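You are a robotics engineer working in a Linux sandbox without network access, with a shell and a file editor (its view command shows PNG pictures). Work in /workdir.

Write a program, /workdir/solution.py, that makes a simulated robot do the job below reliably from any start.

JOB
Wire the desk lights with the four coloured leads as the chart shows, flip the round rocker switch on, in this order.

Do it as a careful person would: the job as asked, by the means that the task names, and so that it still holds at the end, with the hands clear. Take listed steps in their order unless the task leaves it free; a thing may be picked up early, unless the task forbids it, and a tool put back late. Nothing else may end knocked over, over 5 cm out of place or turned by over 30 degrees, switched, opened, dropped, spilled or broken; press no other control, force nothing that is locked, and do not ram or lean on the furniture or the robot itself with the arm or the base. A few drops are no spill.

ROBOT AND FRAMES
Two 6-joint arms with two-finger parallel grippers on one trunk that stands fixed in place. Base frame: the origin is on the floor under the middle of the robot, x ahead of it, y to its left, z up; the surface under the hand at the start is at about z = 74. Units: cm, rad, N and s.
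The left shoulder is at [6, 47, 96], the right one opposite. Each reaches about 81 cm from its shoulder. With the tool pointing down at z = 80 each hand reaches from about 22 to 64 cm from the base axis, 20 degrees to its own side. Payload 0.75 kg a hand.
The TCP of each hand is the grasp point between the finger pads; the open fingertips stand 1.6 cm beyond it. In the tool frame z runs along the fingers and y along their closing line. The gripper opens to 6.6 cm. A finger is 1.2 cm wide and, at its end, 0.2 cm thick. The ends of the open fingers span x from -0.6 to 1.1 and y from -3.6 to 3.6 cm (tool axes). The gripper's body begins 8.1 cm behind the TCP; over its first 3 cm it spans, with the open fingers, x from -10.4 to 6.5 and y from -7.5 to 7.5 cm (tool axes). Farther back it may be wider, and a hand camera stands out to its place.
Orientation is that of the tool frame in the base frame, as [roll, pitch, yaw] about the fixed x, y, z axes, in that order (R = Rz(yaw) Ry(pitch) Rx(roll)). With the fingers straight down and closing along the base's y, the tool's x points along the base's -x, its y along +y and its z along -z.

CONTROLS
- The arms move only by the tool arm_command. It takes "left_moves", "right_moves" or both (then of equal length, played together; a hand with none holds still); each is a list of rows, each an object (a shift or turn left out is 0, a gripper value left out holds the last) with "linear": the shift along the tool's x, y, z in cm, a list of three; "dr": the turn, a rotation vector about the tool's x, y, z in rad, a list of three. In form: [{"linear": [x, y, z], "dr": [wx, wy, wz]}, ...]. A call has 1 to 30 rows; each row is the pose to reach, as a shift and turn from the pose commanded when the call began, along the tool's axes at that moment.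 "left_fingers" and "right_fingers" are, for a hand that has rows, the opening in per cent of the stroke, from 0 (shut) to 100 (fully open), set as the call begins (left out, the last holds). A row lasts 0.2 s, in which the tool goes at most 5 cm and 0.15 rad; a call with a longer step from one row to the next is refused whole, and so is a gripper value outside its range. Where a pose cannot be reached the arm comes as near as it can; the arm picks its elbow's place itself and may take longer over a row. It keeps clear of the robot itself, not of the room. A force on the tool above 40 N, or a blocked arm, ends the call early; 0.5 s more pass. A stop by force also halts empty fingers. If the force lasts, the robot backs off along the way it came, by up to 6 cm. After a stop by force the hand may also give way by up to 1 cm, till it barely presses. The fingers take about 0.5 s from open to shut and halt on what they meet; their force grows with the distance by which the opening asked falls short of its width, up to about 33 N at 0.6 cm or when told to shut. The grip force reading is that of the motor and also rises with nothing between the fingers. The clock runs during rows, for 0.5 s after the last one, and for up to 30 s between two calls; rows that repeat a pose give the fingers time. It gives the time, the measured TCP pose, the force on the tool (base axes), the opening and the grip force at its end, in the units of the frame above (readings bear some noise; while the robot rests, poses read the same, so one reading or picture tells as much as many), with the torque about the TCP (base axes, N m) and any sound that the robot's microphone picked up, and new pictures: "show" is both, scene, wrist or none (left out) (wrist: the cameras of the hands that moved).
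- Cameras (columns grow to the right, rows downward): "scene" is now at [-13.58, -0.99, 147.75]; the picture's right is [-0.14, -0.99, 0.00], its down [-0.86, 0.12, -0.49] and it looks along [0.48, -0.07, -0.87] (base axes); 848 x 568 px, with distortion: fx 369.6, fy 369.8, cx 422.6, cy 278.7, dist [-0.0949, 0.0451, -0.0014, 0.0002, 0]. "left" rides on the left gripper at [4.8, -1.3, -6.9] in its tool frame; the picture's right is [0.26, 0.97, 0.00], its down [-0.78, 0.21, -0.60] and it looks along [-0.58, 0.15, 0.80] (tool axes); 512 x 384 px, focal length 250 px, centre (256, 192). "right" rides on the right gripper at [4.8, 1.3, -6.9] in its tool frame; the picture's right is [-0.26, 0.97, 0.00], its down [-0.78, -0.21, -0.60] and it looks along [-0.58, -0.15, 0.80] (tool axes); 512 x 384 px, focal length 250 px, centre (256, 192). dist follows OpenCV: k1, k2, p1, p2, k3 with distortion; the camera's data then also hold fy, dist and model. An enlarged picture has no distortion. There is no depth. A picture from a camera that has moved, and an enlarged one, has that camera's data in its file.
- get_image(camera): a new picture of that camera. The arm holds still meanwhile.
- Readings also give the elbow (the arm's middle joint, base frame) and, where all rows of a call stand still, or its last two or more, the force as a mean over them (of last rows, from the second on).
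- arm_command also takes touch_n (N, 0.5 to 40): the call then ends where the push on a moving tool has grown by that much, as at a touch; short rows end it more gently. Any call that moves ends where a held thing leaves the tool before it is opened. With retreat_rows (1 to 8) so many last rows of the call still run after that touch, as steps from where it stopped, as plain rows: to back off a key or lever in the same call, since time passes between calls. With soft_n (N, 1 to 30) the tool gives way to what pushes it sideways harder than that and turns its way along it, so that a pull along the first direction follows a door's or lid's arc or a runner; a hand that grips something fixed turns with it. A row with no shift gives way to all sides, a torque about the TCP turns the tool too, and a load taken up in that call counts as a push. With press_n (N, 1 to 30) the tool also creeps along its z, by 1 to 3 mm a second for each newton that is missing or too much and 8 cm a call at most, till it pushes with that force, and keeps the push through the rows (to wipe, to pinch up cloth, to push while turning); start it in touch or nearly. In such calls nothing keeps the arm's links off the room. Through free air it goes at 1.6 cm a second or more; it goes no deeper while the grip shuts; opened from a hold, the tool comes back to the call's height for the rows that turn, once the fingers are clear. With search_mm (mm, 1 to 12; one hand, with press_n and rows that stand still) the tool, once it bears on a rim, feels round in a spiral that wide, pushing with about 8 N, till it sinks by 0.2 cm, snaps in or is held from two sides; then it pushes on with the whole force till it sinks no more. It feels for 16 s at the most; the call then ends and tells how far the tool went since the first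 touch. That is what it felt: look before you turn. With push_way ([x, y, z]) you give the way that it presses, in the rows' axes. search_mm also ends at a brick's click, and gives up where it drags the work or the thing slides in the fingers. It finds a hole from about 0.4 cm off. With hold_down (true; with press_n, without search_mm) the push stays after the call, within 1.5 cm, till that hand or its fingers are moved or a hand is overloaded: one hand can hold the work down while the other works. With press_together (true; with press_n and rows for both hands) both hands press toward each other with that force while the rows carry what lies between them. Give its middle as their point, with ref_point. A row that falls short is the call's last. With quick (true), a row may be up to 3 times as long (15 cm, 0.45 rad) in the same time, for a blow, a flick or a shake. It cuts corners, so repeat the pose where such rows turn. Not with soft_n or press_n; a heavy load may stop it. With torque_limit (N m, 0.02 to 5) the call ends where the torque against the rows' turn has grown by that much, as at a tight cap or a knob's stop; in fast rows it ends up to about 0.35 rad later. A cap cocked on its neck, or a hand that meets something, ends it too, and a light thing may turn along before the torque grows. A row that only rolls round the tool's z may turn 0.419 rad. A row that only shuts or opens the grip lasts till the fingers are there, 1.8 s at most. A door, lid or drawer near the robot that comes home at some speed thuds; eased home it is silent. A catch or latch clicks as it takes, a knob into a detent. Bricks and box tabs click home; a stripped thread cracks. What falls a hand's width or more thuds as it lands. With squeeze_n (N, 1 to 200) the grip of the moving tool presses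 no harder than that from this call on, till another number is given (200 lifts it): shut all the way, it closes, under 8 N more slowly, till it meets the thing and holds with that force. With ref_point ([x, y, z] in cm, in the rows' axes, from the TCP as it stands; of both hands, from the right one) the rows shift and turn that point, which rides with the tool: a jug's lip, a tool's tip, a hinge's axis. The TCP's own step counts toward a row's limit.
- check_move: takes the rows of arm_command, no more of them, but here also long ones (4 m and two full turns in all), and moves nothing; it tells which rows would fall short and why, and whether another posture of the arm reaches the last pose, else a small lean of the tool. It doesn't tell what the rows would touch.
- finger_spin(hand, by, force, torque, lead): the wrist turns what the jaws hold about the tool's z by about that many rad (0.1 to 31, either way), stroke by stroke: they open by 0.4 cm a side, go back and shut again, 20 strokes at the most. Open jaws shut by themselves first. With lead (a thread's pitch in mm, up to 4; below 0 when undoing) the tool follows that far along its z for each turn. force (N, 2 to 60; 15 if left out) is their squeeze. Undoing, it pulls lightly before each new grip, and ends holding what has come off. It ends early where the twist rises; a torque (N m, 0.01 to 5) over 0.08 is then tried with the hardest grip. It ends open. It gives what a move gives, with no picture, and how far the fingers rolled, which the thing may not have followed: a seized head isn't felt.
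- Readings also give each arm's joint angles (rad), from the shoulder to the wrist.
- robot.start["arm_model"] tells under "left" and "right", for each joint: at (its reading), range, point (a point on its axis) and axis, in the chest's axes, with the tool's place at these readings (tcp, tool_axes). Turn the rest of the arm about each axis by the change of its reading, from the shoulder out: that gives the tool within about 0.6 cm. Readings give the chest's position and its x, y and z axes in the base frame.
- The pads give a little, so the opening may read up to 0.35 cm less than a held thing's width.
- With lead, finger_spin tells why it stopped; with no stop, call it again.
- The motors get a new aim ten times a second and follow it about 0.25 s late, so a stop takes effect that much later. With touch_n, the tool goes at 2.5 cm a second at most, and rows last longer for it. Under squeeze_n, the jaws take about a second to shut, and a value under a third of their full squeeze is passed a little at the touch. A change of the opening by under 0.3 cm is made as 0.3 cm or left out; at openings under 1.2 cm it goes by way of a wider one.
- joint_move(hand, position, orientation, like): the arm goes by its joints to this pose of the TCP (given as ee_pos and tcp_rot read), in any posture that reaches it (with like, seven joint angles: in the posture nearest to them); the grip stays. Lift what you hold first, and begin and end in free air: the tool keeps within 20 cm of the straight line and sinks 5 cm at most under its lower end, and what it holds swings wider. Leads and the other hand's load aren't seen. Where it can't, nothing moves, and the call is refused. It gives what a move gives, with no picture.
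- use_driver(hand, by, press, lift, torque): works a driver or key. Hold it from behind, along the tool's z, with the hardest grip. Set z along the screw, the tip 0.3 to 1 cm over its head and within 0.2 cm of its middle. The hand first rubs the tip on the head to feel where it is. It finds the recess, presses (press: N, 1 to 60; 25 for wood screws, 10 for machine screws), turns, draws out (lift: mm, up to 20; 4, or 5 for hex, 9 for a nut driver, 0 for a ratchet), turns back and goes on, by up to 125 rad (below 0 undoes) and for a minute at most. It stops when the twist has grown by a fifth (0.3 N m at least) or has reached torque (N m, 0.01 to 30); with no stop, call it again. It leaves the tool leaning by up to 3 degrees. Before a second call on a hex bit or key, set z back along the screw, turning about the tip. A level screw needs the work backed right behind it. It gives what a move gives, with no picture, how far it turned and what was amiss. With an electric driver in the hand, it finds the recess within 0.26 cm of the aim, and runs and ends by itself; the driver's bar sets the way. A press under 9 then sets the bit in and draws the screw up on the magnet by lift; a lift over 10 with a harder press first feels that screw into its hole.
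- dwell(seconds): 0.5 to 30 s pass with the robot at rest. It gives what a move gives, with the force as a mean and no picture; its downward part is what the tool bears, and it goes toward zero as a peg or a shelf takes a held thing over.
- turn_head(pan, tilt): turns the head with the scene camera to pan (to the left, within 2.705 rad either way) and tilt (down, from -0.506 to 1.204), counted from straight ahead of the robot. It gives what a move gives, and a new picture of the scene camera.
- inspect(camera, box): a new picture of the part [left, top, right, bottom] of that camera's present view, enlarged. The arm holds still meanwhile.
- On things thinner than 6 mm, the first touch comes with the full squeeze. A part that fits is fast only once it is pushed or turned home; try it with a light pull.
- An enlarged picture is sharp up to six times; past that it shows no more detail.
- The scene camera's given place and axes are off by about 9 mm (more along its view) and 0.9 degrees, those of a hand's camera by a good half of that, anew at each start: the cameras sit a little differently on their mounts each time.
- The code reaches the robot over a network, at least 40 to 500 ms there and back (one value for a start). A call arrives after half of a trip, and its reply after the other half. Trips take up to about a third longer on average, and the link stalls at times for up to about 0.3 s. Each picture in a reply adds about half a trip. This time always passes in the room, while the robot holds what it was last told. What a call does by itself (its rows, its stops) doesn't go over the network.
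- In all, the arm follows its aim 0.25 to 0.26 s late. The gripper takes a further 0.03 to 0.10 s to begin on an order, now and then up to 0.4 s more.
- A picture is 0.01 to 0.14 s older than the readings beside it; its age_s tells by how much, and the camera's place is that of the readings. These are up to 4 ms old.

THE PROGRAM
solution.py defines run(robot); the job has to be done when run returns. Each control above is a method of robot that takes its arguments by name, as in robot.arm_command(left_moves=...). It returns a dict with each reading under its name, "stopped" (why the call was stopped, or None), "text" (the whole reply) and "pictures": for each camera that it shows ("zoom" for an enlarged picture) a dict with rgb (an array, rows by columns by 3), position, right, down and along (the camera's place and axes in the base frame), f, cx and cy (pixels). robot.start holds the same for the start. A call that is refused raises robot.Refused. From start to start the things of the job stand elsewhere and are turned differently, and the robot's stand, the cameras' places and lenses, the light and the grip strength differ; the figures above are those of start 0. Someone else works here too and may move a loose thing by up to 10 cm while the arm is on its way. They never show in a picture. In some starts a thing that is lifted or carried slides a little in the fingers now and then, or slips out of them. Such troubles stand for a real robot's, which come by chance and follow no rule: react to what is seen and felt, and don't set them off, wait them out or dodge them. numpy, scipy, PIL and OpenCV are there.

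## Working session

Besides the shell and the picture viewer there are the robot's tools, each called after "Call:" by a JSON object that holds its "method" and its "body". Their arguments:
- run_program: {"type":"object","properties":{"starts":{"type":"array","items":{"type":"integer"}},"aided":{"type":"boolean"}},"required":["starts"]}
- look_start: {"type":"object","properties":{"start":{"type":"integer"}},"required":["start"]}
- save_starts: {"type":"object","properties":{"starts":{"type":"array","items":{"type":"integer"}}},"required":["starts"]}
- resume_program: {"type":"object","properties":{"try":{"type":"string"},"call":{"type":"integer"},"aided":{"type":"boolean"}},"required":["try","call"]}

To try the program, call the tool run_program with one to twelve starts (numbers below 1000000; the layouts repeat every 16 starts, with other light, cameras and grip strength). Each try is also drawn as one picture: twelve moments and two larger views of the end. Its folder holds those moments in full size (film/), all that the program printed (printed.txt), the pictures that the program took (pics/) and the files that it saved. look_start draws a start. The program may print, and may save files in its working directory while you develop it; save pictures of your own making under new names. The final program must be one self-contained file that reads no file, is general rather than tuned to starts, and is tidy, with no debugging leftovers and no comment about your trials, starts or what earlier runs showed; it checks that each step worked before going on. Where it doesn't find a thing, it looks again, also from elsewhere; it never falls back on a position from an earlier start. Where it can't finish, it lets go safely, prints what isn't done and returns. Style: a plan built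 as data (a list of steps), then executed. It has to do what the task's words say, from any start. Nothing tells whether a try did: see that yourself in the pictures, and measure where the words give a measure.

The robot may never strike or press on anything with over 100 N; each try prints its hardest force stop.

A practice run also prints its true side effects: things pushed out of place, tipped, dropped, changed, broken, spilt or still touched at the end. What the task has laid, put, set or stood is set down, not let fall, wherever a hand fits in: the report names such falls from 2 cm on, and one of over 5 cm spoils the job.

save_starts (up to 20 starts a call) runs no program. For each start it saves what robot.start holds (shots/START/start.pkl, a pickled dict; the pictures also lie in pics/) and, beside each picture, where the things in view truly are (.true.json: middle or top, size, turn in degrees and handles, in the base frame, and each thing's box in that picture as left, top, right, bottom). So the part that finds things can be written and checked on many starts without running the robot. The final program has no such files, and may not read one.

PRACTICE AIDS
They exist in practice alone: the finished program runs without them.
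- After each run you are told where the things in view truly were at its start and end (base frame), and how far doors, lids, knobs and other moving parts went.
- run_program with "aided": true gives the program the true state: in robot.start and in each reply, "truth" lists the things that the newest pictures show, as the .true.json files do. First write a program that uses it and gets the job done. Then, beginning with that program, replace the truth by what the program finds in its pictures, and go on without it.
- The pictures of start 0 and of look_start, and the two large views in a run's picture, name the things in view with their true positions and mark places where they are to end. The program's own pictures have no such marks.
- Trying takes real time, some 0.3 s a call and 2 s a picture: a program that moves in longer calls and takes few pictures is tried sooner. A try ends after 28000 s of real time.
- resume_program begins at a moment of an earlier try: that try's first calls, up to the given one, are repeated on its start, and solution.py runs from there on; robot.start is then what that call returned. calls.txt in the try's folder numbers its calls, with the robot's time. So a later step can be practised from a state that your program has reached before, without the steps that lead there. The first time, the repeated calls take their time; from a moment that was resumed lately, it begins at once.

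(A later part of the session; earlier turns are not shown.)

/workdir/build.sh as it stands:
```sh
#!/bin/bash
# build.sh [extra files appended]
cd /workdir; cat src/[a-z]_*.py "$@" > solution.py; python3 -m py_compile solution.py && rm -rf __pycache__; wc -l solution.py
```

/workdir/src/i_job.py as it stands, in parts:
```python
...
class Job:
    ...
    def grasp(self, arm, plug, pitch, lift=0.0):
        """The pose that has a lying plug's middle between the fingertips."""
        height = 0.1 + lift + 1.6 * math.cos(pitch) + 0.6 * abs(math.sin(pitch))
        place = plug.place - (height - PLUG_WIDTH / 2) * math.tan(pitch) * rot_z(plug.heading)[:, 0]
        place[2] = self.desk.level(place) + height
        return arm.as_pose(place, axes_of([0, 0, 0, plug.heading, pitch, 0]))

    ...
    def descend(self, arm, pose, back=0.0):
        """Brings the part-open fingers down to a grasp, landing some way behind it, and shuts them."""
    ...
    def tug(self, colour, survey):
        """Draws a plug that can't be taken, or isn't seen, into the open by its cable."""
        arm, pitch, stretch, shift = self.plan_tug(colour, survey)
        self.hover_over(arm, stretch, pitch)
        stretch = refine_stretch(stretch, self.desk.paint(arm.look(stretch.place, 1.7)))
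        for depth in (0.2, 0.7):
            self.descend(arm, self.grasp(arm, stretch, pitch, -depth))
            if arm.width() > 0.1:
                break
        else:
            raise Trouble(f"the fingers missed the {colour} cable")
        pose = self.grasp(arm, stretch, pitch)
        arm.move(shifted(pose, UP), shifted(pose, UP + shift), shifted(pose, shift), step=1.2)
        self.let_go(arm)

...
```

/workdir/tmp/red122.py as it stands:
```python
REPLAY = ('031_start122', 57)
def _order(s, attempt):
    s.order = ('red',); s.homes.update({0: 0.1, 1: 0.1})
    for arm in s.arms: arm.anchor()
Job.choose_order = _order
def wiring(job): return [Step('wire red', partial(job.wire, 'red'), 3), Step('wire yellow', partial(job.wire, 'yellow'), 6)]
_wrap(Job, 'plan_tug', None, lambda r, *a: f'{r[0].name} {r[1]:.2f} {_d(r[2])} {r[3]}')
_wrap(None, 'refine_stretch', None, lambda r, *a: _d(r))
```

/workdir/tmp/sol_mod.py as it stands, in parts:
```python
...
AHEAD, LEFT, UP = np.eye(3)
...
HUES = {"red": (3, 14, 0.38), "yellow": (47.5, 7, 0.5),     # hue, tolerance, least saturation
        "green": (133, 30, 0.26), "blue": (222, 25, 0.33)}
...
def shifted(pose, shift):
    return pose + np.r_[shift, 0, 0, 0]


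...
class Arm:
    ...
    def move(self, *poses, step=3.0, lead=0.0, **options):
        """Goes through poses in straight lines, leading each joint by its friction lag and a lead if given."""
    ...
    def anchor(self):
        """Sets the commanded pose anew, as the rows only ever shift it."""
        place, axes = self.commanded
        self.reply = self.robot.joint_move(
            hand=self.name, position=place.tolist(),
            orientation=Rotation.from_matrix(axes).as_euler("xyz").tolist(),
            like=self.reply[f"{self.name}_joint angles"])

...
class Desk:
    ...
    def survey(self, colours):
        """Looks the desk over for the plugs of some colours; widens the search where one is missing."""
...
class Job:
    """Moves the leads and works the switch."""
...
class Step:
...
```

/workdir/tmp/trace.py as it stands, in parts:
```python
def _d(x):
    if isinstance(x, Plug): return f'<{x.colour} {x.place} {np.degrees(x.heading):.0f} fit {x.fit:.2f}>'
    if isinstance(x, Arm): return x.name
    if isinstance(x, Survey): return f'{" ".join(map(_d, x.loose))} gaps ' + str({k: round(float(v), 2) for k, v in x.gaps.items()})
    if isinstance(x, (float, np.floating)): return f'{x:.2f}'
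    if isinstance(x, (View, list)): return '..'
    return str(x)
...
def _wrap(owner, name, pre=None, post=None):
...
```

```bash
cd /workdir && cat src/a_head.py src/f_plug.py src/h_desk.py
```

```text
"""Wire the desk lights as the chart shows, then flip the rocker switch on.

Lengths are in cm and angles in rad.  A pose is the vector
(x, y, z, yaw, pitch, roll): with all angles zero the fingers point down and
close along the base's y; pitch swings the fingertips ahead, roll swings them
to the left.
"""
import itertools
import math
from dataclasses import dataclass
from functools import partial

import cv2
import numpy as np
from scipy import sparse
from scipy.optimize import least_squares
from scipy.sparse.csgraph import connected_components
from scipy.sparse.linalg import spsolve
from scipy.spatial import KDTree
from scipy.spatial.transform import Rotation

rad = math.radians
AHEAD, LEFT, UP = np.eye(3)
DOWN = np.diag([-1.0, 1.0, -1.0])

# The robot.
SHOULDER = np.array([6.0, 47.0, 96.0])
UPPER_ARM = np.array([5.955, 0.0, 30.0])
FOREARM, HAND = 30.0, 19.97
STROKE, SPAN = 6.6, 77.0                        # the gripper's, and the arm's from its shoulder
FINGER_CORNER = np.array([0.76, 3.33, 1.6])    # outermost tip corner of an open finger
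FINGER_HULL = np.array([[0.8, -0.03, 1.75], [-0.7, -0.03, 1.75], [0.8, 0.3, 1.75], [-0.7, 0.3, 1.75],
                        [1.1, -0.03, -3], [-1, -0.03, -3], [2, 3, -3], [-1, 3, -3]])
BODY_HULL = np.array([[6.5, 2.5, -8.1], [6.5, -2.5, -8.1], [0, 7.5, -8.1], [0, -7.5, -8.1], [0, 0, 0]])
PLATE_EDGE = 18.8                               # low down, the gripper's body has to stay ahead of this x
GRAVITY_SAG = np.array([0, -10, -7, 0, 0, 0]) / 1000
LEANING_SAG = np.array([0, -16, 0, 0, 0, 0]) / 1000     # times the sine of the upper arm's lean
FRICTION_LAG = np.array([2, 15, 5, 2, 2, 2]) / 1000
STIFFNESS = np.array([75, 400, 260, 55, 150, 15])       # N m to the radian
MOST_YIELD = 0.1                                # a joint that trails by more counts as blocked

# The parts.
DESK_GUESS = 74.0
PLUG_LENGTH, PLUG_WIDTH, PLUG_ROUNDING, BARREL, RELIEF = 2.84, 1.4, 0.29, 0.95, 0.9
LEAD_LENGTH = 55.0                              # from the middle of one plug to the tip of the other
SOCKET_COUNT, SOCKET_HEIGHT = 8, 2.35
BOX_HEIGHT, ROCKER_RADIUS = 4.6, 1.25
HUES = {"red": (3, 14, 0.38), "yellow": (47.5, 7, 0.5),     # hue, tolerance, least saturation
        "green": (133, 30, 0.26), "blue": (222, 25, 0.33)}

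# The handling.
HOVER, CARRY = 5.0, 4.2                         # heights over a grasp on the desk
GRASP_OPENING = 2.4
LOOP_LIMIT, HOIST_LIMIT = 22.0, 30.0            # the least x at which a cable is laid, and lifted
SNAG = 22                                       # the pull in N at which a lifted lead counts as caught
HOME_GAP = 0.3                                  # a plug that seems to stand out by less is right in,
PLAY = 0.17                                     # unless it has since come out by more than this
PITCHES = np.radians([20, 15, 25, 10, 30, 5, 35])
ROLLS = np.radians([0, 8, 15, 21, 27])

# The looking.
CLOSE_SPAN, WIDE_SPAN = 38.0, 105.0             # widths of the scene camera's enlarged pictures
CALIBRATION_POSES = [       # distance from the boxes, height over the desk, yaw and pitch in degrees
    (10, 8, -15, 22), (14, 16, -30, 30), (8, 14, 0, 5), (9, 6, -10, 25), (16, 12, 15, 30),
    (8, 11, -25, 10), (11, 6, 10, 25), (14, 18, 20, 15), (12, 9, -20, 28), (17, 12, 5, 12)]
SURVEY_SPOTS = [            # distance from the boxes and y, from the likeliest places on
    [(11, 30), (11, 0), (11, -30)], [(32, 27), (32, 0), (32, -27)], [(11, 56), (11, -56), (32, 52), (32, -52)]]


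class Trouble(Exception):
    """A step did not work out."""


def unit(v):
    return v / np.linalg.norm(v, axis=-1, keepdims=True)


def wrap(angle):
    return (angle + math.pi) % (2 * math.pi) - math.pi


def rot_x(a):
    c, s = math.cos(a), math.sin(a)
    return np.array([[1, 0, 0], [0, c, -s], [0, s, c]])


def rot_y(a):
    c, s = math.cos(a), math.sin(a)
    return np.array([[c, 0, s], [0, 1, 0], [-s, 0, c]])


def rot_z(a):
    c, s = math.cos(a), math.sin(a)
    return np.array([[c, -s, 0], [s, c, 0], [0, 0, 1]])


def turn(vector):
    return Rotation.from_rotvec(vector).as_matrix()


def turn_vector(matrix):
    return Rotation.from_matrix(matrix).as_rotvec()


def axes_of(pose):
    return rot_z(pose[3]) @ rot_x(pose[5]) @ rot_y(-pose[4]) @ DOWN


def shifted(pose, shift):
    return pose + np.r_[shift, 0, 0, 0]


# --------------------------------------------------------------------------- plugs

@dataclass
class Plug:
    """The middle of a plug's body and its axes: x toward the barrel, z up."""
    colour: str
    place: np.ndarray
    axes: np.ndarray
    fit: float = 0.0

    @property
    def heading(self):
        return math.atan2(self.axes[1, 0], self.axes[0, 0])

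    def point(self, ahead):
        return self.place + ahead * self.axes[:, 0]

    def box(self, along, across, up):
        """The corners of a box given by its ranges in the plug's own axes."""
        return self.place + np.array(list(itertools.product(along, across, up))) @ self.axes.T


def plug_parts():
    """Points on the hulls of a plug's body, its relief and its barrel."""
    signs = np.array(list(itertools.product((-1, 1), repeat=3)))
    ways = unit(np.array(list(itertools.product((0, 1), repeat=3))[1:], float))
    body = signs[:, None] * (np.array([PLUG_LENGTH, PLUG_WIDTH, PLUG_WIDTH]) / 2 + PLUG_ROUNDING * (ways - 1))
    angles = np.linspace(0, 2 * math.pi, 12, endpoint=False)

    def ring(x, radius):
        return np.c_[np.full(12, x), radius * np.cos(angles), radius * np.sin(angles)]

    end = PLUG_LENGTH / 2
    return (body.reshape(-1, 3), np.r_[ring(-end, 0.45), ring(-end - RELIEF, 0.31)],
            np.r_[ring(end, 0.27), ring(end + BARREL - 0.1, 0.25)])


PLUG_PARTS = plug_parts()


def plug_hulls(view, place, axes):
    return [view.project(place + part @ axes.T) for part in PLUG_PARTS]


def outside_hull(corners, pixels):
    """How far pixels lie outside the hull of some corners."""
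    hull = corners[cv2.convexHull(corners.astype(np.float32), returnPoints=False).ravel()]
    edges = np.roll(hull, -1, 0) - hull
    normals = np.c_[edges[:, 1], -edges[:, 0]] / np.maximum(np.linalg.norm(edges, axis=1), 1e-9)[:, None]
    return (pixels @ normals.T - (hull * normals).sum(1)).max(1)


def colour_evidence(view, colour):
    """1 where a view shows the colour, 0 where something may hide it, else -1."""
    hiding = np.any([mask for name, mask in view.masks.items() if name != colour], axis=0) | view.hidden
    own = cv2.morphologyEx(view.masks[colour].astype(np.uint8), cv2.MORPH_CLOSE, disc(1.5)) > 0
    return np.where(own, 1, np.where(cv2.dilate(hiding.astype(np.uint8), disc(2)), 0, -1)).astype(np.float32)


def match_plug(view, colour, evidence, near, headings):
    """The plug lying flat near a point that best explains a view's colours."""
    scale, half, slack = 10, 42, 12
    shrink = scale / view.scale(near)
    origin = view.project(near)
    patch = cv2.warpAffine(evidence, np.c_[shrink * np.eye(2), half + slack - shrink * origin],
                           (2 * (half + slack) + 1,) * 2)
    best = Plug(colour, near, np.eye(3), -1)
    for heading in headings:
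        body, relief, barrel = ((h - origin) * shrink + half for h in plug_hulls(view, near, rot_z(heading)))
        shape = fill_hull(fill_hull(np.zeros((2 * half + 1,) * 2, np.float32), relief, 2), body, 1)
        weights = fill_hull(-cv2.dilate(fill_hull(np.zeros_like(shape), body, 1), disc(4)), barrel, -2)
        weights = np.where(shape > 0, shape, weights)
        scores = cv2.matchTemplate(patch, weights, cv2.TM_CCORR) / np.abs(weights).sum()
        _, score, _, where = cv2.minMaxLoc(scores)
        if score > best.fit:
            place = view.on_plane(origin + (np.array(where) - slack) / shrink, near)
            best = Plug(colour, place, rot_z(heading), score)
    return best


def plugs_in_view(view, colour, level, wanted):
    """All that looks like a plug of a colour with its middle at a level, where wanted(point) holds."""
    evidence = colour_evidence(view, colour)
    solid = cv2.morphologyEx((evidence > 0).astype(np.uint8), cv2.MORPH_CLOSE, disc(2))
    depth = cv2.distanceTransform(solid, cv2.DIST_L2, 3)
    found = []
    for _ in range(14):
        _, thickness, _, pixel = cv2.minMaxLoc(depth)
        near = view.on_plane(pixel, level * UP)
        scale = view.scale(near)
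        if thickness < 0.34 * scale or scale <= 0:
            break
        cv2.circle(depth, pixel, round(max(thickness * 1.3, 0.9 * scale)), 0, -1)
        if wanted(near) and thickness < 1.9 * scale:
            found.append(match_plug(view, colour, evidence, near, np.radians(np.arange(0, 360, 10))))
    return found


def distinct(plugs):
    """The best-fitting plugs that don't lie in each other's place."""
    kept = []
    for plug in sorted(plugs, key=lambda p: -p.fit):
        spine = np.array([plug.point(t) for t in (-0.8, 0, 0.8)])
        if all(np.linalg.norm(spine - other.point(t), axis=1).min() > 0.9 for other in kept for t in (-0.8, 0, 0.8)):
            kept.append(plug)
    return kept


def colour_edge(view, colour):
    """The pixels along which a colour borders on its background."""
    evidence = colour_evidence(view, colour)
    own = (evidence > 0).astype(np.uint8)
    contours = [c[:, 0] for c in cv2.findContours(own, cv2.RETR_EXTERNAL, cv2.CHAIN_APPROX_NONE)[0]]
    edge = np.concatenate(contours) if contours else np.zeros((0, 2), int)
    doubtful = cv2.dilate(np.pad(evidence[1:-1, 1:-1] == 0, 1, constant_values=True).astype(np.uint8), disc(1))
    return edge[doubtful[edge[:, 1], edge[:, 0]] == 0].astype(float)


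def refine_plug(plug, views, spread):
    """Fits a plug's outline to its colour's edges.

    spread tells how far it may shift along and turn about each of its own axes."""
    spread = np.array(spread, float)
    edges = [(view, colour_edge(view, plug.colour)) for view in views if view.shows(plug.place)]

    def posed(x):
        return plug.place + plug.axes @ (x[:3] * spread[:3]), plug.axes @ turn(x[3:] * spread[3:])

    def gaps(x, view, pixels):
        body, relief, _ = plug_hulls(view, *posed(x))
        return (np.minimum(outside_hull(body, pixels), outside_hull(relief, pixels)) + 0.5) / view.scale(plug.place)

    def misses(x, chosen, noise):
        gap = np.concatenate([gaps(x, view, pixels) for view, pixels in chosen]) / noise
        return np.r_[0.5 * gap / (1 + gap ** 2) ** 0.35, x]

    x, share = np.zeros(6), 0.0
    for reach in (0.5, 0.2, 0.1):
        chosen = [(view, edge[np.abs(gaps(x, view, edge)) < reach]) for view, edge in edges]
        chosen = [(view, pixels[::max(1, round(view.scale(plug.place) / 12))]) for view, pixels in chosen]
        if sum(len(pixels) for _, pixels in chosen) < 20:
            return Plug(plug.colour, plug.place, plug.axes, 0.0)
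        x = least_squares(misses, x, args=(chosen, reach / 5), max_nfev=12).x
    place, axes = posed(x)
    for view, _ in edges:
        evidence = colour_evidence(view, plug.colour)[view.region(place + PLUG_PARTS[0] @ axes.T)]
        share += (evidence > 0).sum() / max(1, (evidence != 0).sum()) / len(edges)
    return Plug(plug.colour, place, axes, share)


def landing_for(view, plug, attempt):
    """How far behind a plug's middle and how high the fingers come down, and whether a cable may lie over it."""
    scale = view.scale(plug.place)
    body, relief = (view.region(plug.place + part @ plug.axes.T).astype(np.uint8) for part in PLUG_PARTS[:2])
    busy = np.any(list(view.masks.values()), axis=0) & (cv2.dilate(body | relief, disc(0.12 * scale)) == 0)
    foreign = np.any([mask for name, mask in view.masks.items() if name != plug.colour], axis=0)
    covered = (foreign & (cv2.erode(body, disc(0.15 * scale)) > 0)).sum() > 0.1 * scale ** 2
    crossed = all((busy & view.region(plug.box((0, 3), (0.8 * side, 1.5 * side), (0, 0.9)))).sum() > 0.08 * scale ** 2
                  for side in (1, -1))

    def load(back):
        return sum((busy & view.region(plug.box((-back - 0.7, -back + 0.6), (side, 1.4 * side), (-0.6, 0.6)))).sum()
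                   for side in (1, -1)) / scale ** 2

    backs = (0, -0.3, 0.4) + ((1.2, 1.8, 2.4, 3.0, 3.6) if covered or attempt > 1 else ())
    back = sorted(backs, key=lambda b: 0.1 * abs(b) ** 0.5 + load(b))[attempt // 3]
    return back, 0.35 * ((load(back) > 0.1) != attempt % 2), covered or crossed


def cable_stretches(colour, own, others, source):
    """Bare, straight bits of a cable, laid out like plugs; those some 6 cm from a source come first."""
    near, apart, stretches = KDTree(own), KDTree(others), []
    for point in own[::15]:
        points = own[near.query_ball_point(point, 1.3)]
        spread, ways = np.linalg.eigh(np.cov(points[:, :2].T)) if len(points) > 10 else ([1, 1], None)
        if spread[0] < 0.05 and spread[1] > 0.3:
            cost = abs(np.linalg.norm(point - source) - 6) + 4 * max(0, 2 - apart.query(point)[0])
            stretches += [(cost, Plug(colour, points.mean(0), rot_z(math.atan2(*(side * ways[::-1, 1])))))
                          for side in np.sign(ways[0, 1]) * np.array([1, -1])]
    return [stretch for _, stretch in sorted(stretches, key=lambda s: s[0])]


def refine_stretch(stretch, view):
    """Shifts a stretch sideways onto the cable that a close view shows."""
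    seen = view.on_plane(np.argwhere(view.masks[stretch.colour])[:, ::-1], stretch.place)
    along, aside, _ = ((seen - stretch.place) @ stretch.axes).T
    aside = aside[(np.abs(along) < 0.5) & (np.abs(aside) < 3.5)]
    if not len(aside):
        raise Trouble(f"the {stretch.colour} cable is not where it was seen")
    middle = np.median(aside[np.abs(aside - aside[np.abs(aside).argmin()]) < 0.5])
    return Plug(stretch.colour, stretch.place + middle * stretch.axes[:, 1], stretch.axes)


# --------------------------------------------------------------------------- the desk

@dataclass
class Survey:
    """What the cameras show of the leads."""
    loose: list         # plugs that lie on the desk
    gaps: dict          # for each socket with its plug in it, how far that stands out
    cables: dict        # for each colour, points of the desk that its lead covers

    def others(self, colour):
        return np.concatenate([points for name, points in self.cables.items() if name != colour] + [np.zeros((1, 3))])


class Desk:
    """Finds out where the sockets, the leads and the switch are."""

    def __init__(self, arms, head):
        self.arms, self.head = arms, head
        self.casts = {}
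        self.scouting, self.row = [], []
        self.colours = self.sockets = self.inward = None

    def paint(self, view):
        view.masks = colour_masks(view, self.casts[view.camera])
        return view

    def clear_view(self, attempt=0):
        for arm in self.arms:
            arm.park()

    def find_sockets(self, attempt):
        pan, tilt, ahead, side = [(0.0, 0.85, 53, 0), (0.12, 0.9, 47, 9), (-0.12, 0.8, 61, -9)][attempt % 3]
        self.head.face(pan, tilt)
        self.scouting = [self.head.look(np.array([ahead, side + y, DESK_GUESS + SOCKET_HEIGHT]), CLOSE_SPAN)
                         for y in (30, -2, -34, 62, -66)[:5 if attempt else 3]]
        self.casts["scene"] = colour_cast(self.scouting)
        self.row = find_socket_row(self.scouting)
        if len(self.row) != SOCKET_COUNT:
            raise Trouble(f"{len(self.row)} sockets seen")

    def read_chart(self, attempt):
        point = np.mean([spot[0] for spot in self.row], axis=0) + [15, (0, 12, -12)[attempt % 3], 11]
        view = self.paint(self.head.look(point, 76 if attempt else 60))
        self.colours = chart_colours(view, point)
        if self.colours is None:
            raise Trouble("the chart's plug symbols were not made out")
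        self.scouting.append(view)

    def calibrate(self, attempt):
        """Has each hand look over its half of the boxes, and works out where the hands truly are."""
        views = list(self.scouting)
        for arm, (end, *_) in zip(self.arms, (self.row[0], self.row[-1])):
            stations = CALIBRATION_POSES if attempt % 2 == 0 else CALIBRATION_POSES[::-1]
            for y, (back, height, yaw, pitch) in zip(np.linspace(end[1], -3 * arm.side, len(stations)), stations):
                arm.move(np.array([end[0] - back, y, DESK_GUESS + height, rad(yaw) * arm.side, rad(pitch), 0]),
                         opening=STROKE)
                views.append(arm.look())
            arm.park()
            self.casts[arm.name] = colour_cast(views[-len(stations):])
        support = calibrate(self.arms, self.head, views)
        if min(support.get(name, 0) for name in self.casts) < 50:
            raise Trouble("too few features agree between the cameras")
        self.sockets, self.inward = place_socket_row(self.row, views)

    def ends(self, colour):
        """The two sockets of a lead, the left one first."""
        return [socket for socket, name in enumerate(self.colours) if name == colour]

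    def level(self, point):
        """The desk's height near a point."""
        return np.interp(point[1], self.sockets[::-1, 1], self.sockets[::-1, 2]) - SOCKET_HEIGHT

    def room(self, point):
        """How far a point is in front of the boxes."""
        return (self.sockets.mean(0) - point) @ self.inward

    def lying(self, colour, back, y):
        """A plug on the desk that points at the boxes from some way in front of them."""
        place = np.array([self.sockets[:, 0].mean() - back, y, 0])
        return Plug(colour, place + (self.level(place) + PLUG_WIDTH / 2) * UP, np.eye(3))

    def seated(self, socket, gap=0.0, roll=0.0):
        """A plug on a socket's axis, its body a gap away from the box."""
        return Plug(self.colours[socket], self.sockets[socket] - (PLUG_LENGTH / 2 + gap) * self.inward,
                    rot_z(math.atan2(self.inward[1], self.inward[0])) @ rot_x(roll))

    def views(self):
        """Yields more and more views of the desk: from the head first, then from the hands."""
        self.clear_view()
        face, _, level = self.sockets.mean(0) - SOCKET_HEIGHT * UP
        for spots in SURVEY_SPOTS:
            yield [self.head.look(np.array([face - back, y, level]), CLOSE_SPAN) for back, y in spots]
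        for arm in self.arms:
            views = []
            for y in (30, 8):
                arm.move(np.array([29, y * arm.side, level + 15, 0, rad(-25), 0]), step=4.0)
                views.append(arm.look())
            arm.park()
            yield views

    def survey(self, colours):
        """Looks the desk over for the plugs of some colours; widens the search where one is missing."""
        middle, views, found = self.sockets.mean(0) - SOCKET_HEIGHT * UP, [], []
        for fresh in self.views():
            views += map(self.paint, fresh)
            found += [plug for view in fresh for colour in colours for plug in plugs_in_view(
                view, colour, self.level(view.middle(middle)) + PLUG_WIDTH / 2, lambda p: self.room(p) > 0.5)]
            gaps = {socket: gap for colour in colours for socket in self.ends(colour)
                    if (gap := self.gap_at(socket, views)) is not None}
            loose = []
            for colour in colours:
                seated = [self.seated(socket, gaps[socket]) for socket in self.ends(colour) if socket in gaps]
                loose += distinct([p for p in found if p.colour == colour and p.fit > 0.4
                                   and not self.mistaken(p, seated, views[0])])[:2 - len(seated)]
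            if len(loose) + len(gaps) == 2 * len(colours):
                break
        cables = {colour: np.concatenate([
            view.on_plane(np.argwhere(view.masks[colour])[::12, ::-1], middle + 0.3 * UP)
            for view in views if view.camera == "scene"]) for colour in HUES}
        return Survey(loose, gaps, {colour: points[(self.room(points) > 0) & (np.abs(points[:, 1]) < 62)]
                                    for colour, points in cables.items()})

    def mistaken(self, plug, seated, view):
        """Whether what seems to lie on the desk is really a plug in its socket, or part of a box."""
        return self.room(plug.place) < 0.6 or any(
            np.linalg.norm(view.on_plane(view.project(other.place), plug.place) - plug.place) < 1.6
            for other in seated)

    def gap_at(self, socket, views):
        """How far the right plug stands out of a socket, or None if it is not in it."""
        guess = self.seated(socket, 0.15)
        views = [view for view in views if view.shows(guess.box((-2.4, 1.5), (-1, 1), (0,))).all()]
        front = guess.box((0.2, 0.9), (-0.4, 0.4), (0.2,))
        if not views or views[0].masks[guess.colour][views[0].region(front)].mean() < 0.3:
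            return None
        plug = refine_plug(guess, views[:1], (0.5, 0.15, 0.02, 0.3, 0.03, 0.05))
        return self.room(plug.place) - PLUG_LENGTH / 2 if plug.fit > 0.7 else None

    def box_tops(self):
        """The middle of the top of the row of boxes."""
        return self.sockets.mean(0) + (BOX_HEIGHT - SOCKET_HEIGHT) * UP + 4 * self.inward

    def top_views(self):
        """Yields views of spots on the boxes' tops: from the head first, then from the hands."""
        for aside in (0, 25, -25):
            spot = self.box_tops() + aside * LEFT
            yield self.head.look(spot, CLOSE_SPAN), spot
        for aside, arm in itertools.product((3, 12, 21), self.arms):
            spot = self.box_tops() + aside * arm.side * LEFT
            arm.move(np.r_[spot - 5 * self.inward + 9 * UP, 0, rad(10), 0], step=4.0)
            view = arm.look(spot, 1.6)
            arm.park()
            yield view, spot

    def find_switch(self):
        for view, spot in self.top_views():
            if found := find_rocker(view, spot, self.inward):
                return found
        raise Trouble("the rocker was not seen")
```

```bash
cd /workdir && python3 - <<'EOF'
p='src/i_job.py'
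s=open(p).read()
old=s[s.index("        for depth in (0.2, 0.7):"):s.index("        arm.move(shifted(pose, UP), shifted(pose, UP + shift)")]
new="""        pose = self.grasp(arm, stretch, pitch)
        self.descend(arm, shifted(pose, -0.2 * UP))
"""
s=s.replace(old,new)
s=s.replace('''        """Draws a plug that can't be taken, or isn't seen, into the open by its cable."""''','''        """Draws a plug that can't be taken, or isn't seen, into the open by its cable.

        The cable is too thin to show in the grip's width; the next survey tells whether it came along."""''')
open(p,'w').write(s)
EOF
sed -n '/def tug/,/# -----/p' src/i_job.py; ./build.sh tmp/dev.py tmp/trace.py tmp/red122.py
```

```text
    def tug(self, colour, survey):
        """Draws a plug that can't be taken, or isn't seen, into the open by its cable.

        The cable is too thin to show in the grip's width; the next survey tells whether it came along."""
        arm, pitch, stretch, shift = self.plan_tug(colour, survey)
        self.hover_over(arm, stretch, pitch)
        stretch = refine_stretch(stretch, self.desk.paint(arm.look(stretch.place, 1.7)))
        pose = self.grasp(arm, stretch, pitch)
        self.descend(arm, shifted(pose, -0.2 * UP))
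        arm.move(shifted(pose, UP), shifted(pose, UP + shift), shifted(pose, shift), step=1.2)
        self.let_go(arm)

    # ----------------------------------------------------------------------- plugging in
1730 solution.py
```

Call:
{"method": "resume_program", "body": {"try": "030_start122", "call": 182}}

```text
start 122: the program ran to its end; ended at 581 s after 107 calls; force stops 0; side effects: none; picture: runs/037_start122/film.png
truly, at the start (base frame, cm): blue lead middle [27.5, -4.1, 74.3]; blue plug middle [37.9, 3.3, 74.7], turned -69.0 degrees; blue plug middle [40.2, -2.7, 74.7], turned -69.0 degrees; red lead middle [30.8, 4.0, 74.6]; red plug middle [40.1, 14.0, 74.7], turned -56.0 degrees; red plug middle [43.7, 8.6, 74.7], turned -56.0 degrees; green lead middle [29.0, -32.1, 74.3]; green plug middle [39.1, -24.3, 74.7], turned -67.0 degrees; green plug middle [41.6, -30.2, 74.7], turned -67.0 degrees; yellow lead middle [26.1, 21.9, 74.3]; yellow plug middle [37.3, 28.1, 74.7], turned -75.0 degrees; yellow plug middle [38.9, 21.9, 74.7], turned -75.0 degrees; round rocker switch middle [51.8, 1.6, 79.0], turned to -10.0 degrees (shut -10.0, open 10.0); wiring chart middle [65.2, 3.0, 87.3], turned -89.0 degrees
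truly, at the end (base frame, cm): blue lead middle [37.6, 27.5, 75.2]; blue plug middle [46.5, 23.8, 76.3], turned -89.0 degrees; blue plug middle [46.5, 37.0, 76.4], turned -89.0 degrees; red lead middle [36.4, -17.1, 76.2]; red plug middle [46.5, -32.0, 76.5], turned 90.0 degrees; red plug middle [46.5, -1.7, 76.3], turned -89.0 degrees; green lead middle [28.9, -31.4, 74.3]; green plug middle [39.2, -24.2, 74.7], turned -71.0 degrees; green plug middle [41.6, -30.2, 74.7], turned -67.0 degrees; yellow lead middle [34.0, 10.6, 76.6]; yellow plug middle [46.4, 4.7, 76.4], turned 90.0 degrees; yellow plug middle [46.4, 19.0, 76.4], turned -89.0 degrees; round rocker switch middle [51.8, 1.6, 79.0], turned to -10.0 degrees (shut -10.0, open 10.0); hinge tub middle [59.5, 60.0, 77.4], turned -90.0 degrees; try square middle [67.6, 43.6, 74.7], turned -85.0 degrees
truly, parts that move: round rocker switch turns from -10 (shut) to 10 (open) degrees: -10 at the start, -10 to -10 on the way, -10 at the end
The lights are wired and switched on.
real 296
```

```bash
cd /workdir && cp tmp/final_candidate_v6.py solution.py && cut -c1-200 runs/037_start122/log.txt | grep -v "grip\|yielding" | head -70
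```

```text
[57]   calibrate -> {'left': 363, 'right': 371, 'scene': 230}
[68]   survey -> <red [ 23.53 -29.51  74.71] -80 fit 0.81> gaps {5: -0.04}
[68] tug red
[68]   plan_tug -> right -0.20 <red [24.8  -7.31 74.33] 4 fit 0.00> [13.16  4.79  0.  ]
[70]   refine_stretch -> <red [24.79 -7.27 74.33] 4 fit 0.00>
[84]   survey -> <red [ 28.1  -22.65  74.71] -100 fit 0.73> gaps {5: -0.04}
[84] pick right <red [ 28.1  -22.65  74.71] -100 fit 0.73> 0.26
[86]   landing_for -> <red [ 27.88 -22.51  74.72] -101 fit 0.98> (0, np.float64(0.35), True)
[93] insert right 7
[96]   measure_hold -> [-0.18 -0.    1.62] pitch 10.8
[100] seek 4 miss [ 0.11 -0.07 -0.01] pose [-0. 11.  0.]
   [call 101] STOP stopped in row 5 (right hand): it sank and bears again, or is held from two sides; the commanded pose is now the measured one
   [call 101] heard: snap
[101]   seek -> True went [0.84, -0.02, 0.16] pose [ 0. 10. -0.] t 446.4
[109]   survey ->  gaps {5: -0.04, 7: -0.12}
[112]   survey -> <yellow [39.29 21.47 74.74] 10 fit 0.75> <yellow [37.6  27.68 74.74] 10 fit 0.71> gaps {}
[112] pick left <yellow [39.29 21.47 74.74] 10 fit 0.75> 0.35
[114]   landing_for -> <yellow [39.16 21.49 74.73] 15 fit 0.96> (-0.3, np.float64(0.35), False)
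[120] hoist left over [32.04 20.98] tail [35.69 -3.31]
[123] insert left 2
[127]   measure_hold -> [0.02 0.   1.44] pitch 20.0
[131] seek 4 miss [-0.05  0.04 -0.01] pose [-0. 20.  0.]
   [call 132] STOP stopped in row 5 (left hand): it sank and bears again, or is held from two sides; the commanded pose is now the measured one
   [call 132] heard: snap
[132]   seek -> True went [0.76, 0.0, 0.12] pose [ 1. 17.  4.] t 530.9
[140]   survey -> <yellow [33.25 -2.8  74.73] -60 fit 0.90> gaps {2: -0.01}
[140] pick left <yellow [33.25 -2.8  74.73] -60 fit 0.90> 0.35
[142]   landing_for -> <yellow [33.19 -2.88 74.72] -62 fit 0.96> (0, np.float64(0.0), False)
[148] insert left 4
[151]   measure_hold -> [0.09 0.   1.14] pitch 22.7
[155] seek 4 miss [-0.05 -0.03 -0.  ] pose [-0. 23.  0.]
   [call 156] STOP stopped in row 5 (left hand): it sank and bears again, or is held from two sides; the commanded pose is now the measured one
   [call 156] heard: snap
[156]   seek -> True went [0.75, 0.09, 0.07] pose [-1. 21.  3.] t 571.8
[164]   survey ->  gaps {2: -0.01, 4: 0.02}
The lights are wired and switched on.
```

View /workdir/runs/037_start122/film.png

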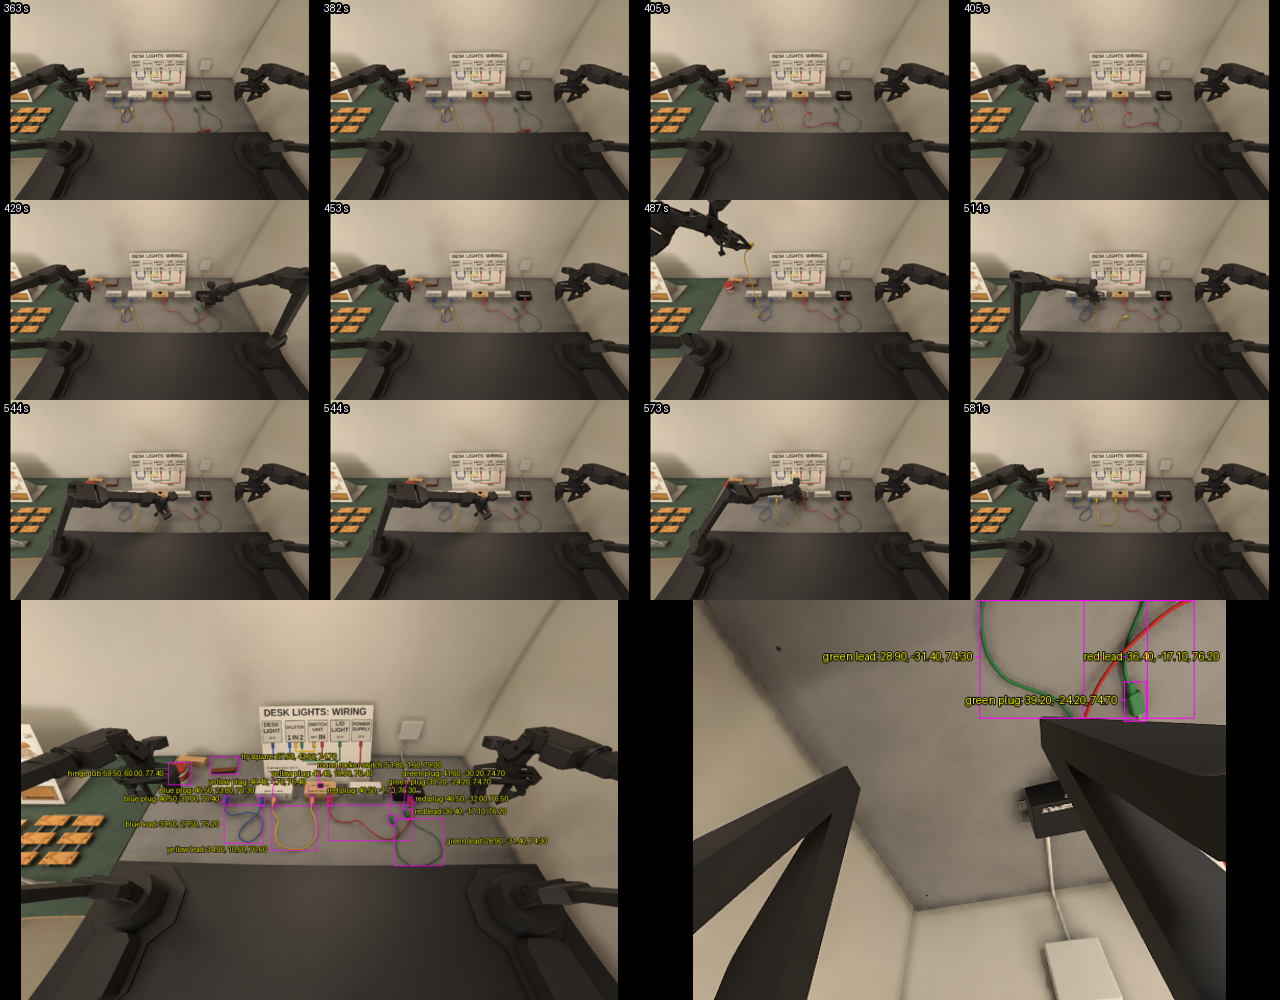

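```bash
cd /workdir && sed -n '320,362p' runs/030_start122/calls.txt | cut -c1-170; cat runs/030_start122/printed.txt | cut -c1-160 | tail -25
```

```text
320 561.5 s arm_command
321 563.3 s arm_command
322 564.8 s arm_command
323 567.7 s arm_command
324 568.6 s joint_move
325 568.9 s inspect
326 569.2 s inspect
327 569.5 s inspect
328 572.8 s arm_command
329 573.0 s inspect
330 574.7 s arm_command
331 575.8 s arm_command
332 576.9 s arm_command
333 578.4 s arm_command
334 579.4 s arm_command
335 580.9 s arm_command
336 582.4 s arm_command
337 588.8 s arm_command
338 595.6 s arm_command
339 596.7 s arm_command
340 597.8 s arm_command
341 599.3 s arm_command
342 601.0 s arm_command
343 602.5 s arm_command
344 604.9 s arm_command
345 605.8 s joint_move
346 606.0 s inspect
347 606.3 s inspect
348 606.6 s inspect
349 609.6 s arm_command
350 609.8 s inspect
351 611.4 s arm_command
352 612.6 s arm_command
353 613.8 s arm_command
354 615.3 s arm_command
355 616.8 s arm_command
356 618.3 s arm_command
357 620.2 s arm_command
358 621.7 s arm_command
359 641.2 s arm_command
360 644.6 s arm_command
361 649.8 s arm_command
362 656.6 s arm_command
Trying to wire the red lead: the fingers missed the red cable
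Trying to wire the red lead: the fingers missed the red cable
Trying to wire the red lead: the fingers missed the red cable
Trying to wire the red lead: the fingers missed the red cable
Trying to wire the red lead: the fingers missed the red cable
Trying to wire the yellow lead: stopped in row 12 (left hand): the force on the tool passed its limit at 40 N (the readings are from after the stop); the comman
Trying to wire the yellow lead: the yellow plug sits askew in the fingers
Trying to wire the yellow lead: stopped in row 26 (left hand): the force on the tool changed by as much as was asked; the commanded pose now lies on the row's l
Trying to wire the yellow lead: the yellow plug sits askew in the fingers
Trying to wire the yellow lead: the yellow plug is not where it was seen
Trying to wire the yellow lead: stopped in row 28 (left hand): the force on the tool changed by as much as was asked; the commanded pose now lies on the row's l
Trying to wire the yellow lead: stopped in row 14 (left hand): the force on the tool changed by as much as was asked; the commanded pose now lies on the row's l
Trying to wire the yellow lead: the fingers missed the yellow cable
Trying to wire the yellow lead: stopped in row 14 (left hand): the force on the tool changed by as much as was asked; the commanded pose now lies on the row's l
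Trying to wire the yellow lead: the yellow plug is not where it was seen
Trying to wire the green lead: the plug did not snap in
Trying to have all the plugs right in: the plug of socket 1 was not right in
Trying to have all the plugs right in: stopped in row 13 (left hand): the force on the tool changed by as much as was asked; the commanded pose now lies on the 
Trying to have all the plugs right in: stopped in row 14 (left hand): the force on the tool changed by as much as was asked; the commanded pose now lies on the 
Trying to have all the plugs right in: the plug of socket 2 was not right in
Trying to have all the plugs right in: the yellow plug does not lie as it seemed
Trying to have all the plugs right in: the yellow plug does not lie as it seemed
Trying to have all the plugs right in: the yellow plug is not where it was seen
Trying to have all the plugs right in: the yellow plug is not where it was seen
Not done: wire the red lead; wire the yellow lead; have all the plugs right in; flip the rocker switch on; take the hands away
```

```bash
cd /workdir && cat > tmp/yel122.py <<'EOF'
REPLAY = ('031_start122', 57)
def _order(s, attempt):
    s.order = ('yellow',); s.homes.update({0: 0.1, 1: 0.1, 5: 0.0}); s.caught = 3; s.fumbles = 1
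    for arm in s.arms: arm.anchor()
Job.choose_order = _order
def wiring(job): return [Step('wire yellow', partial(job.wire, 'yellow'), 8), Step('look', lambda a: job.desk.survey(list(HUES)))]
_wrap(Job, 'plan_tug', None, lambda r, *a: f'{r[0].name} {r[1]:.2f} {_d(r[2])} {r[3]}')
_wrap(None, 'refine_stretch', None, lambda r, *a: _d(r))
EOF
./build.sh tmp/dev.py tmp/trace.py tmp/yel122.py
```

```text
1730 solution.py
```

Call:
{"method": "resume_program", "body": {"try": "030_start122", "call": 345}}

```text
start 122: the program ran to its end; ended at 781 s after 88 calls; force stops 1, the hardest at 40 N; side effects: none; picture: runs/038_start122/film.png
truly, at the start (base frame, cm): blue lead middle [27.5, -4.1, 74.3]; blue plug middle [37.9, 3.3, 74.7], turned -69.0 degrees; blue plug middle [40.2, -2.7, 74.7], turned -69.0 degrees; red lead middle [30.8, 4.0, 74.6]; red plug middle [40.1, 14.0, 74.7], turned -56.0 degrees; red plug middle [43.7, 8.6, 74.7], turned -56.0 degrees; green lead middle [29.0, -32.1, 74.3]; green plug middle [39.1, -24.3, 74.7], turned -67.0 degrees; green plug middle [41.6, -30.2, 74.7], turned -67.0 degrees; yellow lead middle [26.1, 21.9, 74.3]; yellow plug middle [37.3, 28.1, 74.7], turned -75.0 degrees; yellow plug middle [38.9, 21.9, 74.7], turned -75.0 degrees; round rocker switch middle [51.8, 1.6, 79.0], turned to -10.0 degrees (shut -10.0, open 10.0); wiring chart middle [65.2, 3.0, 87.3], turned -89.0 degrees
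truly, at the end (base frame, cm): blue lead middle [37.8, 28.5, 75.2]; blue plug middle [46.5, 23.8, 76.3], turned -90.0 degrees; blue plug middle [46.4, 36.9, 76.3], turned -88.0 degrees; red lead middle [26.7, -10.3, 75.8]; red plug middle [23.3, -29.2, 74.7], turned 8.0 degrees; red plug middle [46.5, -1.7, 76.4], turned -90.0 degrees; green lead middle [29.0, -32.1, 74.3]; green plug middle [39.1, -24.3, 74.7], turned -67.0 degrees; green plug middle [41.6, -30.2, 74.7], turned -67.0 degrees; yellow lead middle [34.1, 10.1, 76.6]; yellow plug middle [46.4, 4.7, 76.4], turned 90.0 degrees; yellow plug middle [46.5, 19.0, 76.4], turned -90.0 degrees; round rocker switch middle [51.8, 1.6, 79.0], turned to -10.0 degrees (shut -10.0, open 10.0); hinge tub middle [59.5, 60.0, 77.4], turned -90.0 degrees; try square middle [67.6, 43.6, 74.7], turned -85.0 degrees
truly, parts that move: round rocker switch turns from -10 (shut) to 10 (open) degrees: -10 at the start, -10 to -10 on the way, -10 at the end
The lights are wired and switched on.
real 282
```

```bash
cd /workdir && cp tmp/final_candidate_v6.py solution.py && cut -c1-220 runs/038_start122/log.txt | grep -v "grip\|yielding" | head -70
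```

```text
[57]   calibrate -> {'right': 371, 'scene': 230, 'left': 363}
[68]   survey -> <yellow [37.63 24.14 74.74] 10 fit 0.87> <yellow [38.16 29.06 74.74] 10 fit 0.75> gaps {}
[68] tug yellow
[68]   plan_tug -> left 0.35 <yellow [31.69 22.01 74.33] 43 fit 0.00> [  2.43 -13.79   0.  ]
[70]   refine_stretch -> <yellow [31.66 22.04 74.33] 43 fit 0.00>
[86]   survey -> <yellow [39.66 11.55 74.73] 10 fit 0.82> <yellow [38.61 30.13 74.74] 30 fit 0.73> gaps {}
[86] pick left <yellow [39.66 11.55 74.73] 10 fit 0.82> 0.35
[88]   landing_for -> <yellow [39.68 11.62 74.71] 15 fit 0.95> (0, np.float64(0.0), False)
[94] hoist left over [34.32 16.86] tail [34.19 -1.81]
[97] insert left 2
[101]   measure_hold -> [-0.03  0.    1.18] pitch 22.0
[105] seek 4 miss [-0.02 -0.06 -0.07] pose [-0. 22.  0.]
   [call 106] STOP stopped in row 5 (left hand): it sank and bears again, or is held from two sides; the commanded pose is now the measured one
[106]   seek -> False went [0.61, 0.03, 0.08] pose [ 0. 20.  3.] t 725.0
   [call 109] heard: snap
[110]   push -> True [-1.5, 2.0, -7.9] tip [46.86 18.63 76.48]
[118]   survey -> <yellow [30.69 -1.96 74.73] -50 fit 0.91> gaps {2: -0.13}
[118] pick left <yellow [30.69 -1.96 74.73] -50 fit 0.91> 0.35
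[120]   landing_for -> <yellow [30.56 -1.9  74.72] -49 fit 0.95> (0, np.float64(0.0), False)
[126] insert left 4
[129]   measure_hold -> [-0.19  0.    1.2 ] pitch 20.7
[133] seek 4 miss [-0.01  0.01 -0.01] pose [-0. 21.  0.]
   [call 134] STOP stopped in row 5 (left hand): it sank and bears again, or is held from two sides; the commanded pose is now the measured one
   [call 134] heard: snap
[134]   seek -> True went [0.75, 0.11, 0.07] pose [-1. 19.  2.] t 770.2
[142]   survey ->  gaps {2: -0.12, 4: -0.01}
[145]   survey -> <red [ 23.53 -29.51  74.71] -80 fit 0.80> <green [ 39.41 -24.58  74.71] 20 fit 0.88> <green [ 41.88 -30.42  74.71] 20 fit 0.87> gaps {5: -0.04, 2: -0.12, 4: -0.02, 0: -0.01, 1: 0.01}
The lights are wired and switched on.
```

View /workdir/runs/038_start122/film.png

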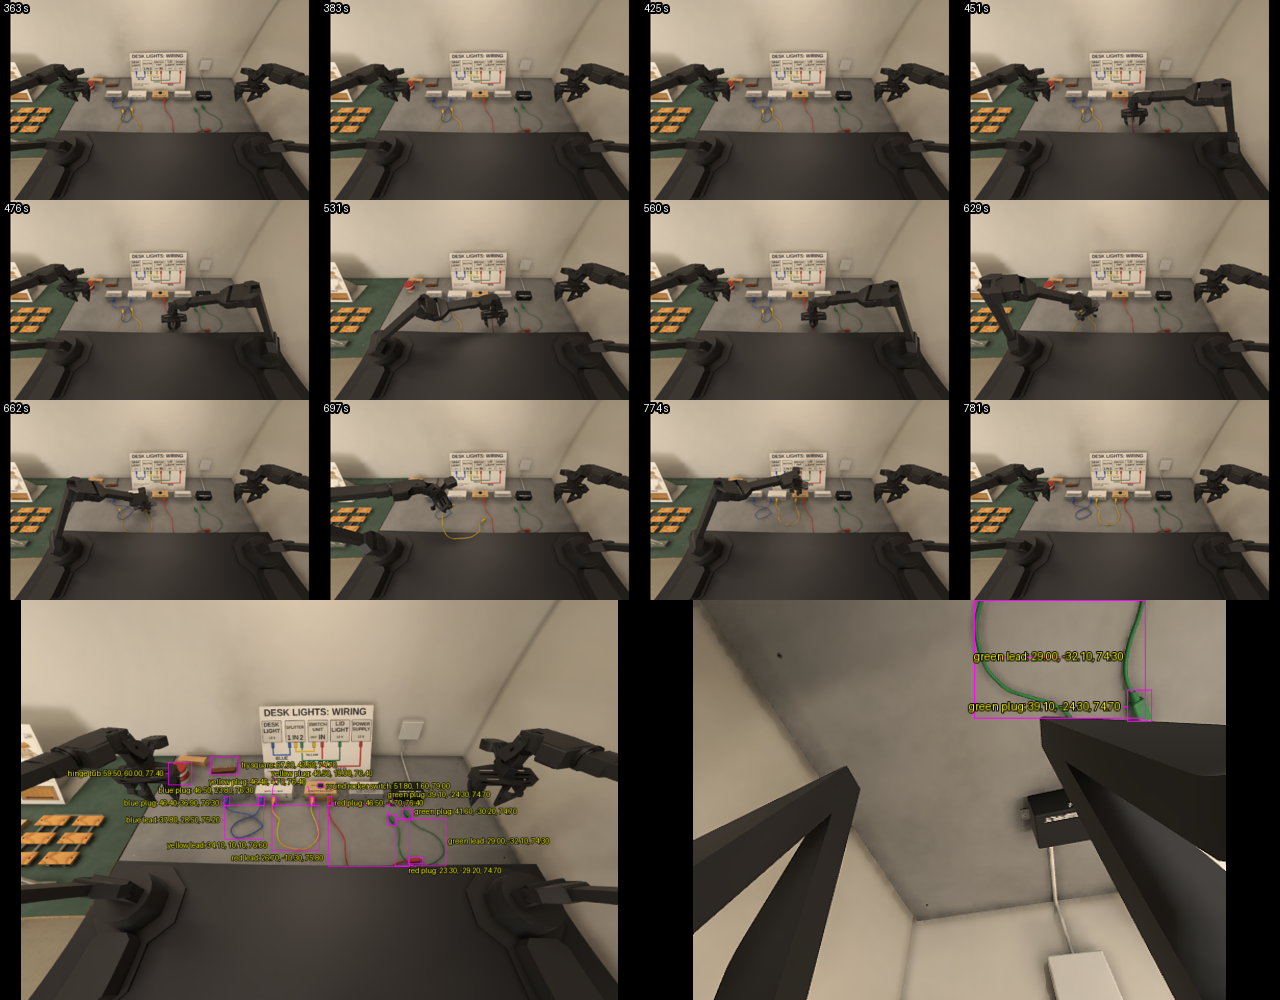

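```bash
cd /workdir && ./build.sh && cp solution.py tmp/final_candidate_v7.py && rm -rf tmp/src_v7 && cp -r src tmp/src_v7 && awk 'length>120{print FILENAME": "FNR": "length}' solution.py; grep -n "open(\|pickle\|truth\|imwrite\|print(\|sleep" solution.py; python3 - <<'EOF'
import ast,re,collections
s=open('/workdir/solution.py').read()
t=ast.parse(s)
names=set()
for n in ast.walk(t):
    if isinstance(n,(ast.FunctionDef,ast.ClassDef)): names.add(n.name)
    if isinstance(n,ast.Name) and isinstance(n.ctx,ast.Store): names.add(n.id)
    if isinstance(n,ast.Attribute) and isinstance(n.ctx,ast.Store): names.add(n.attr)
    if isinstance(n,ast.alias): names.add((n.asname or n.name).split('.')[0])
c=collections.Counter(re.findall(r'\w+',s))
print('once only:',[n for n in names if c[n]<2])
EOF
grep -n -i "start [0-9]\|trial\|earlier run\|debug\|todo" solution.py
```

```text
1644 solution.py
445:            print(f"The push ended early: {trouble}")
1565:                    print(f"Clearing the {arm.name} hand: {trouble}")
1628:                print(f"Trying to {step.what}: {trouble}")
1644:    print("Not done: " + "; ".join(left) if left else "The lights are wired and switched on.")
once only: []
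```

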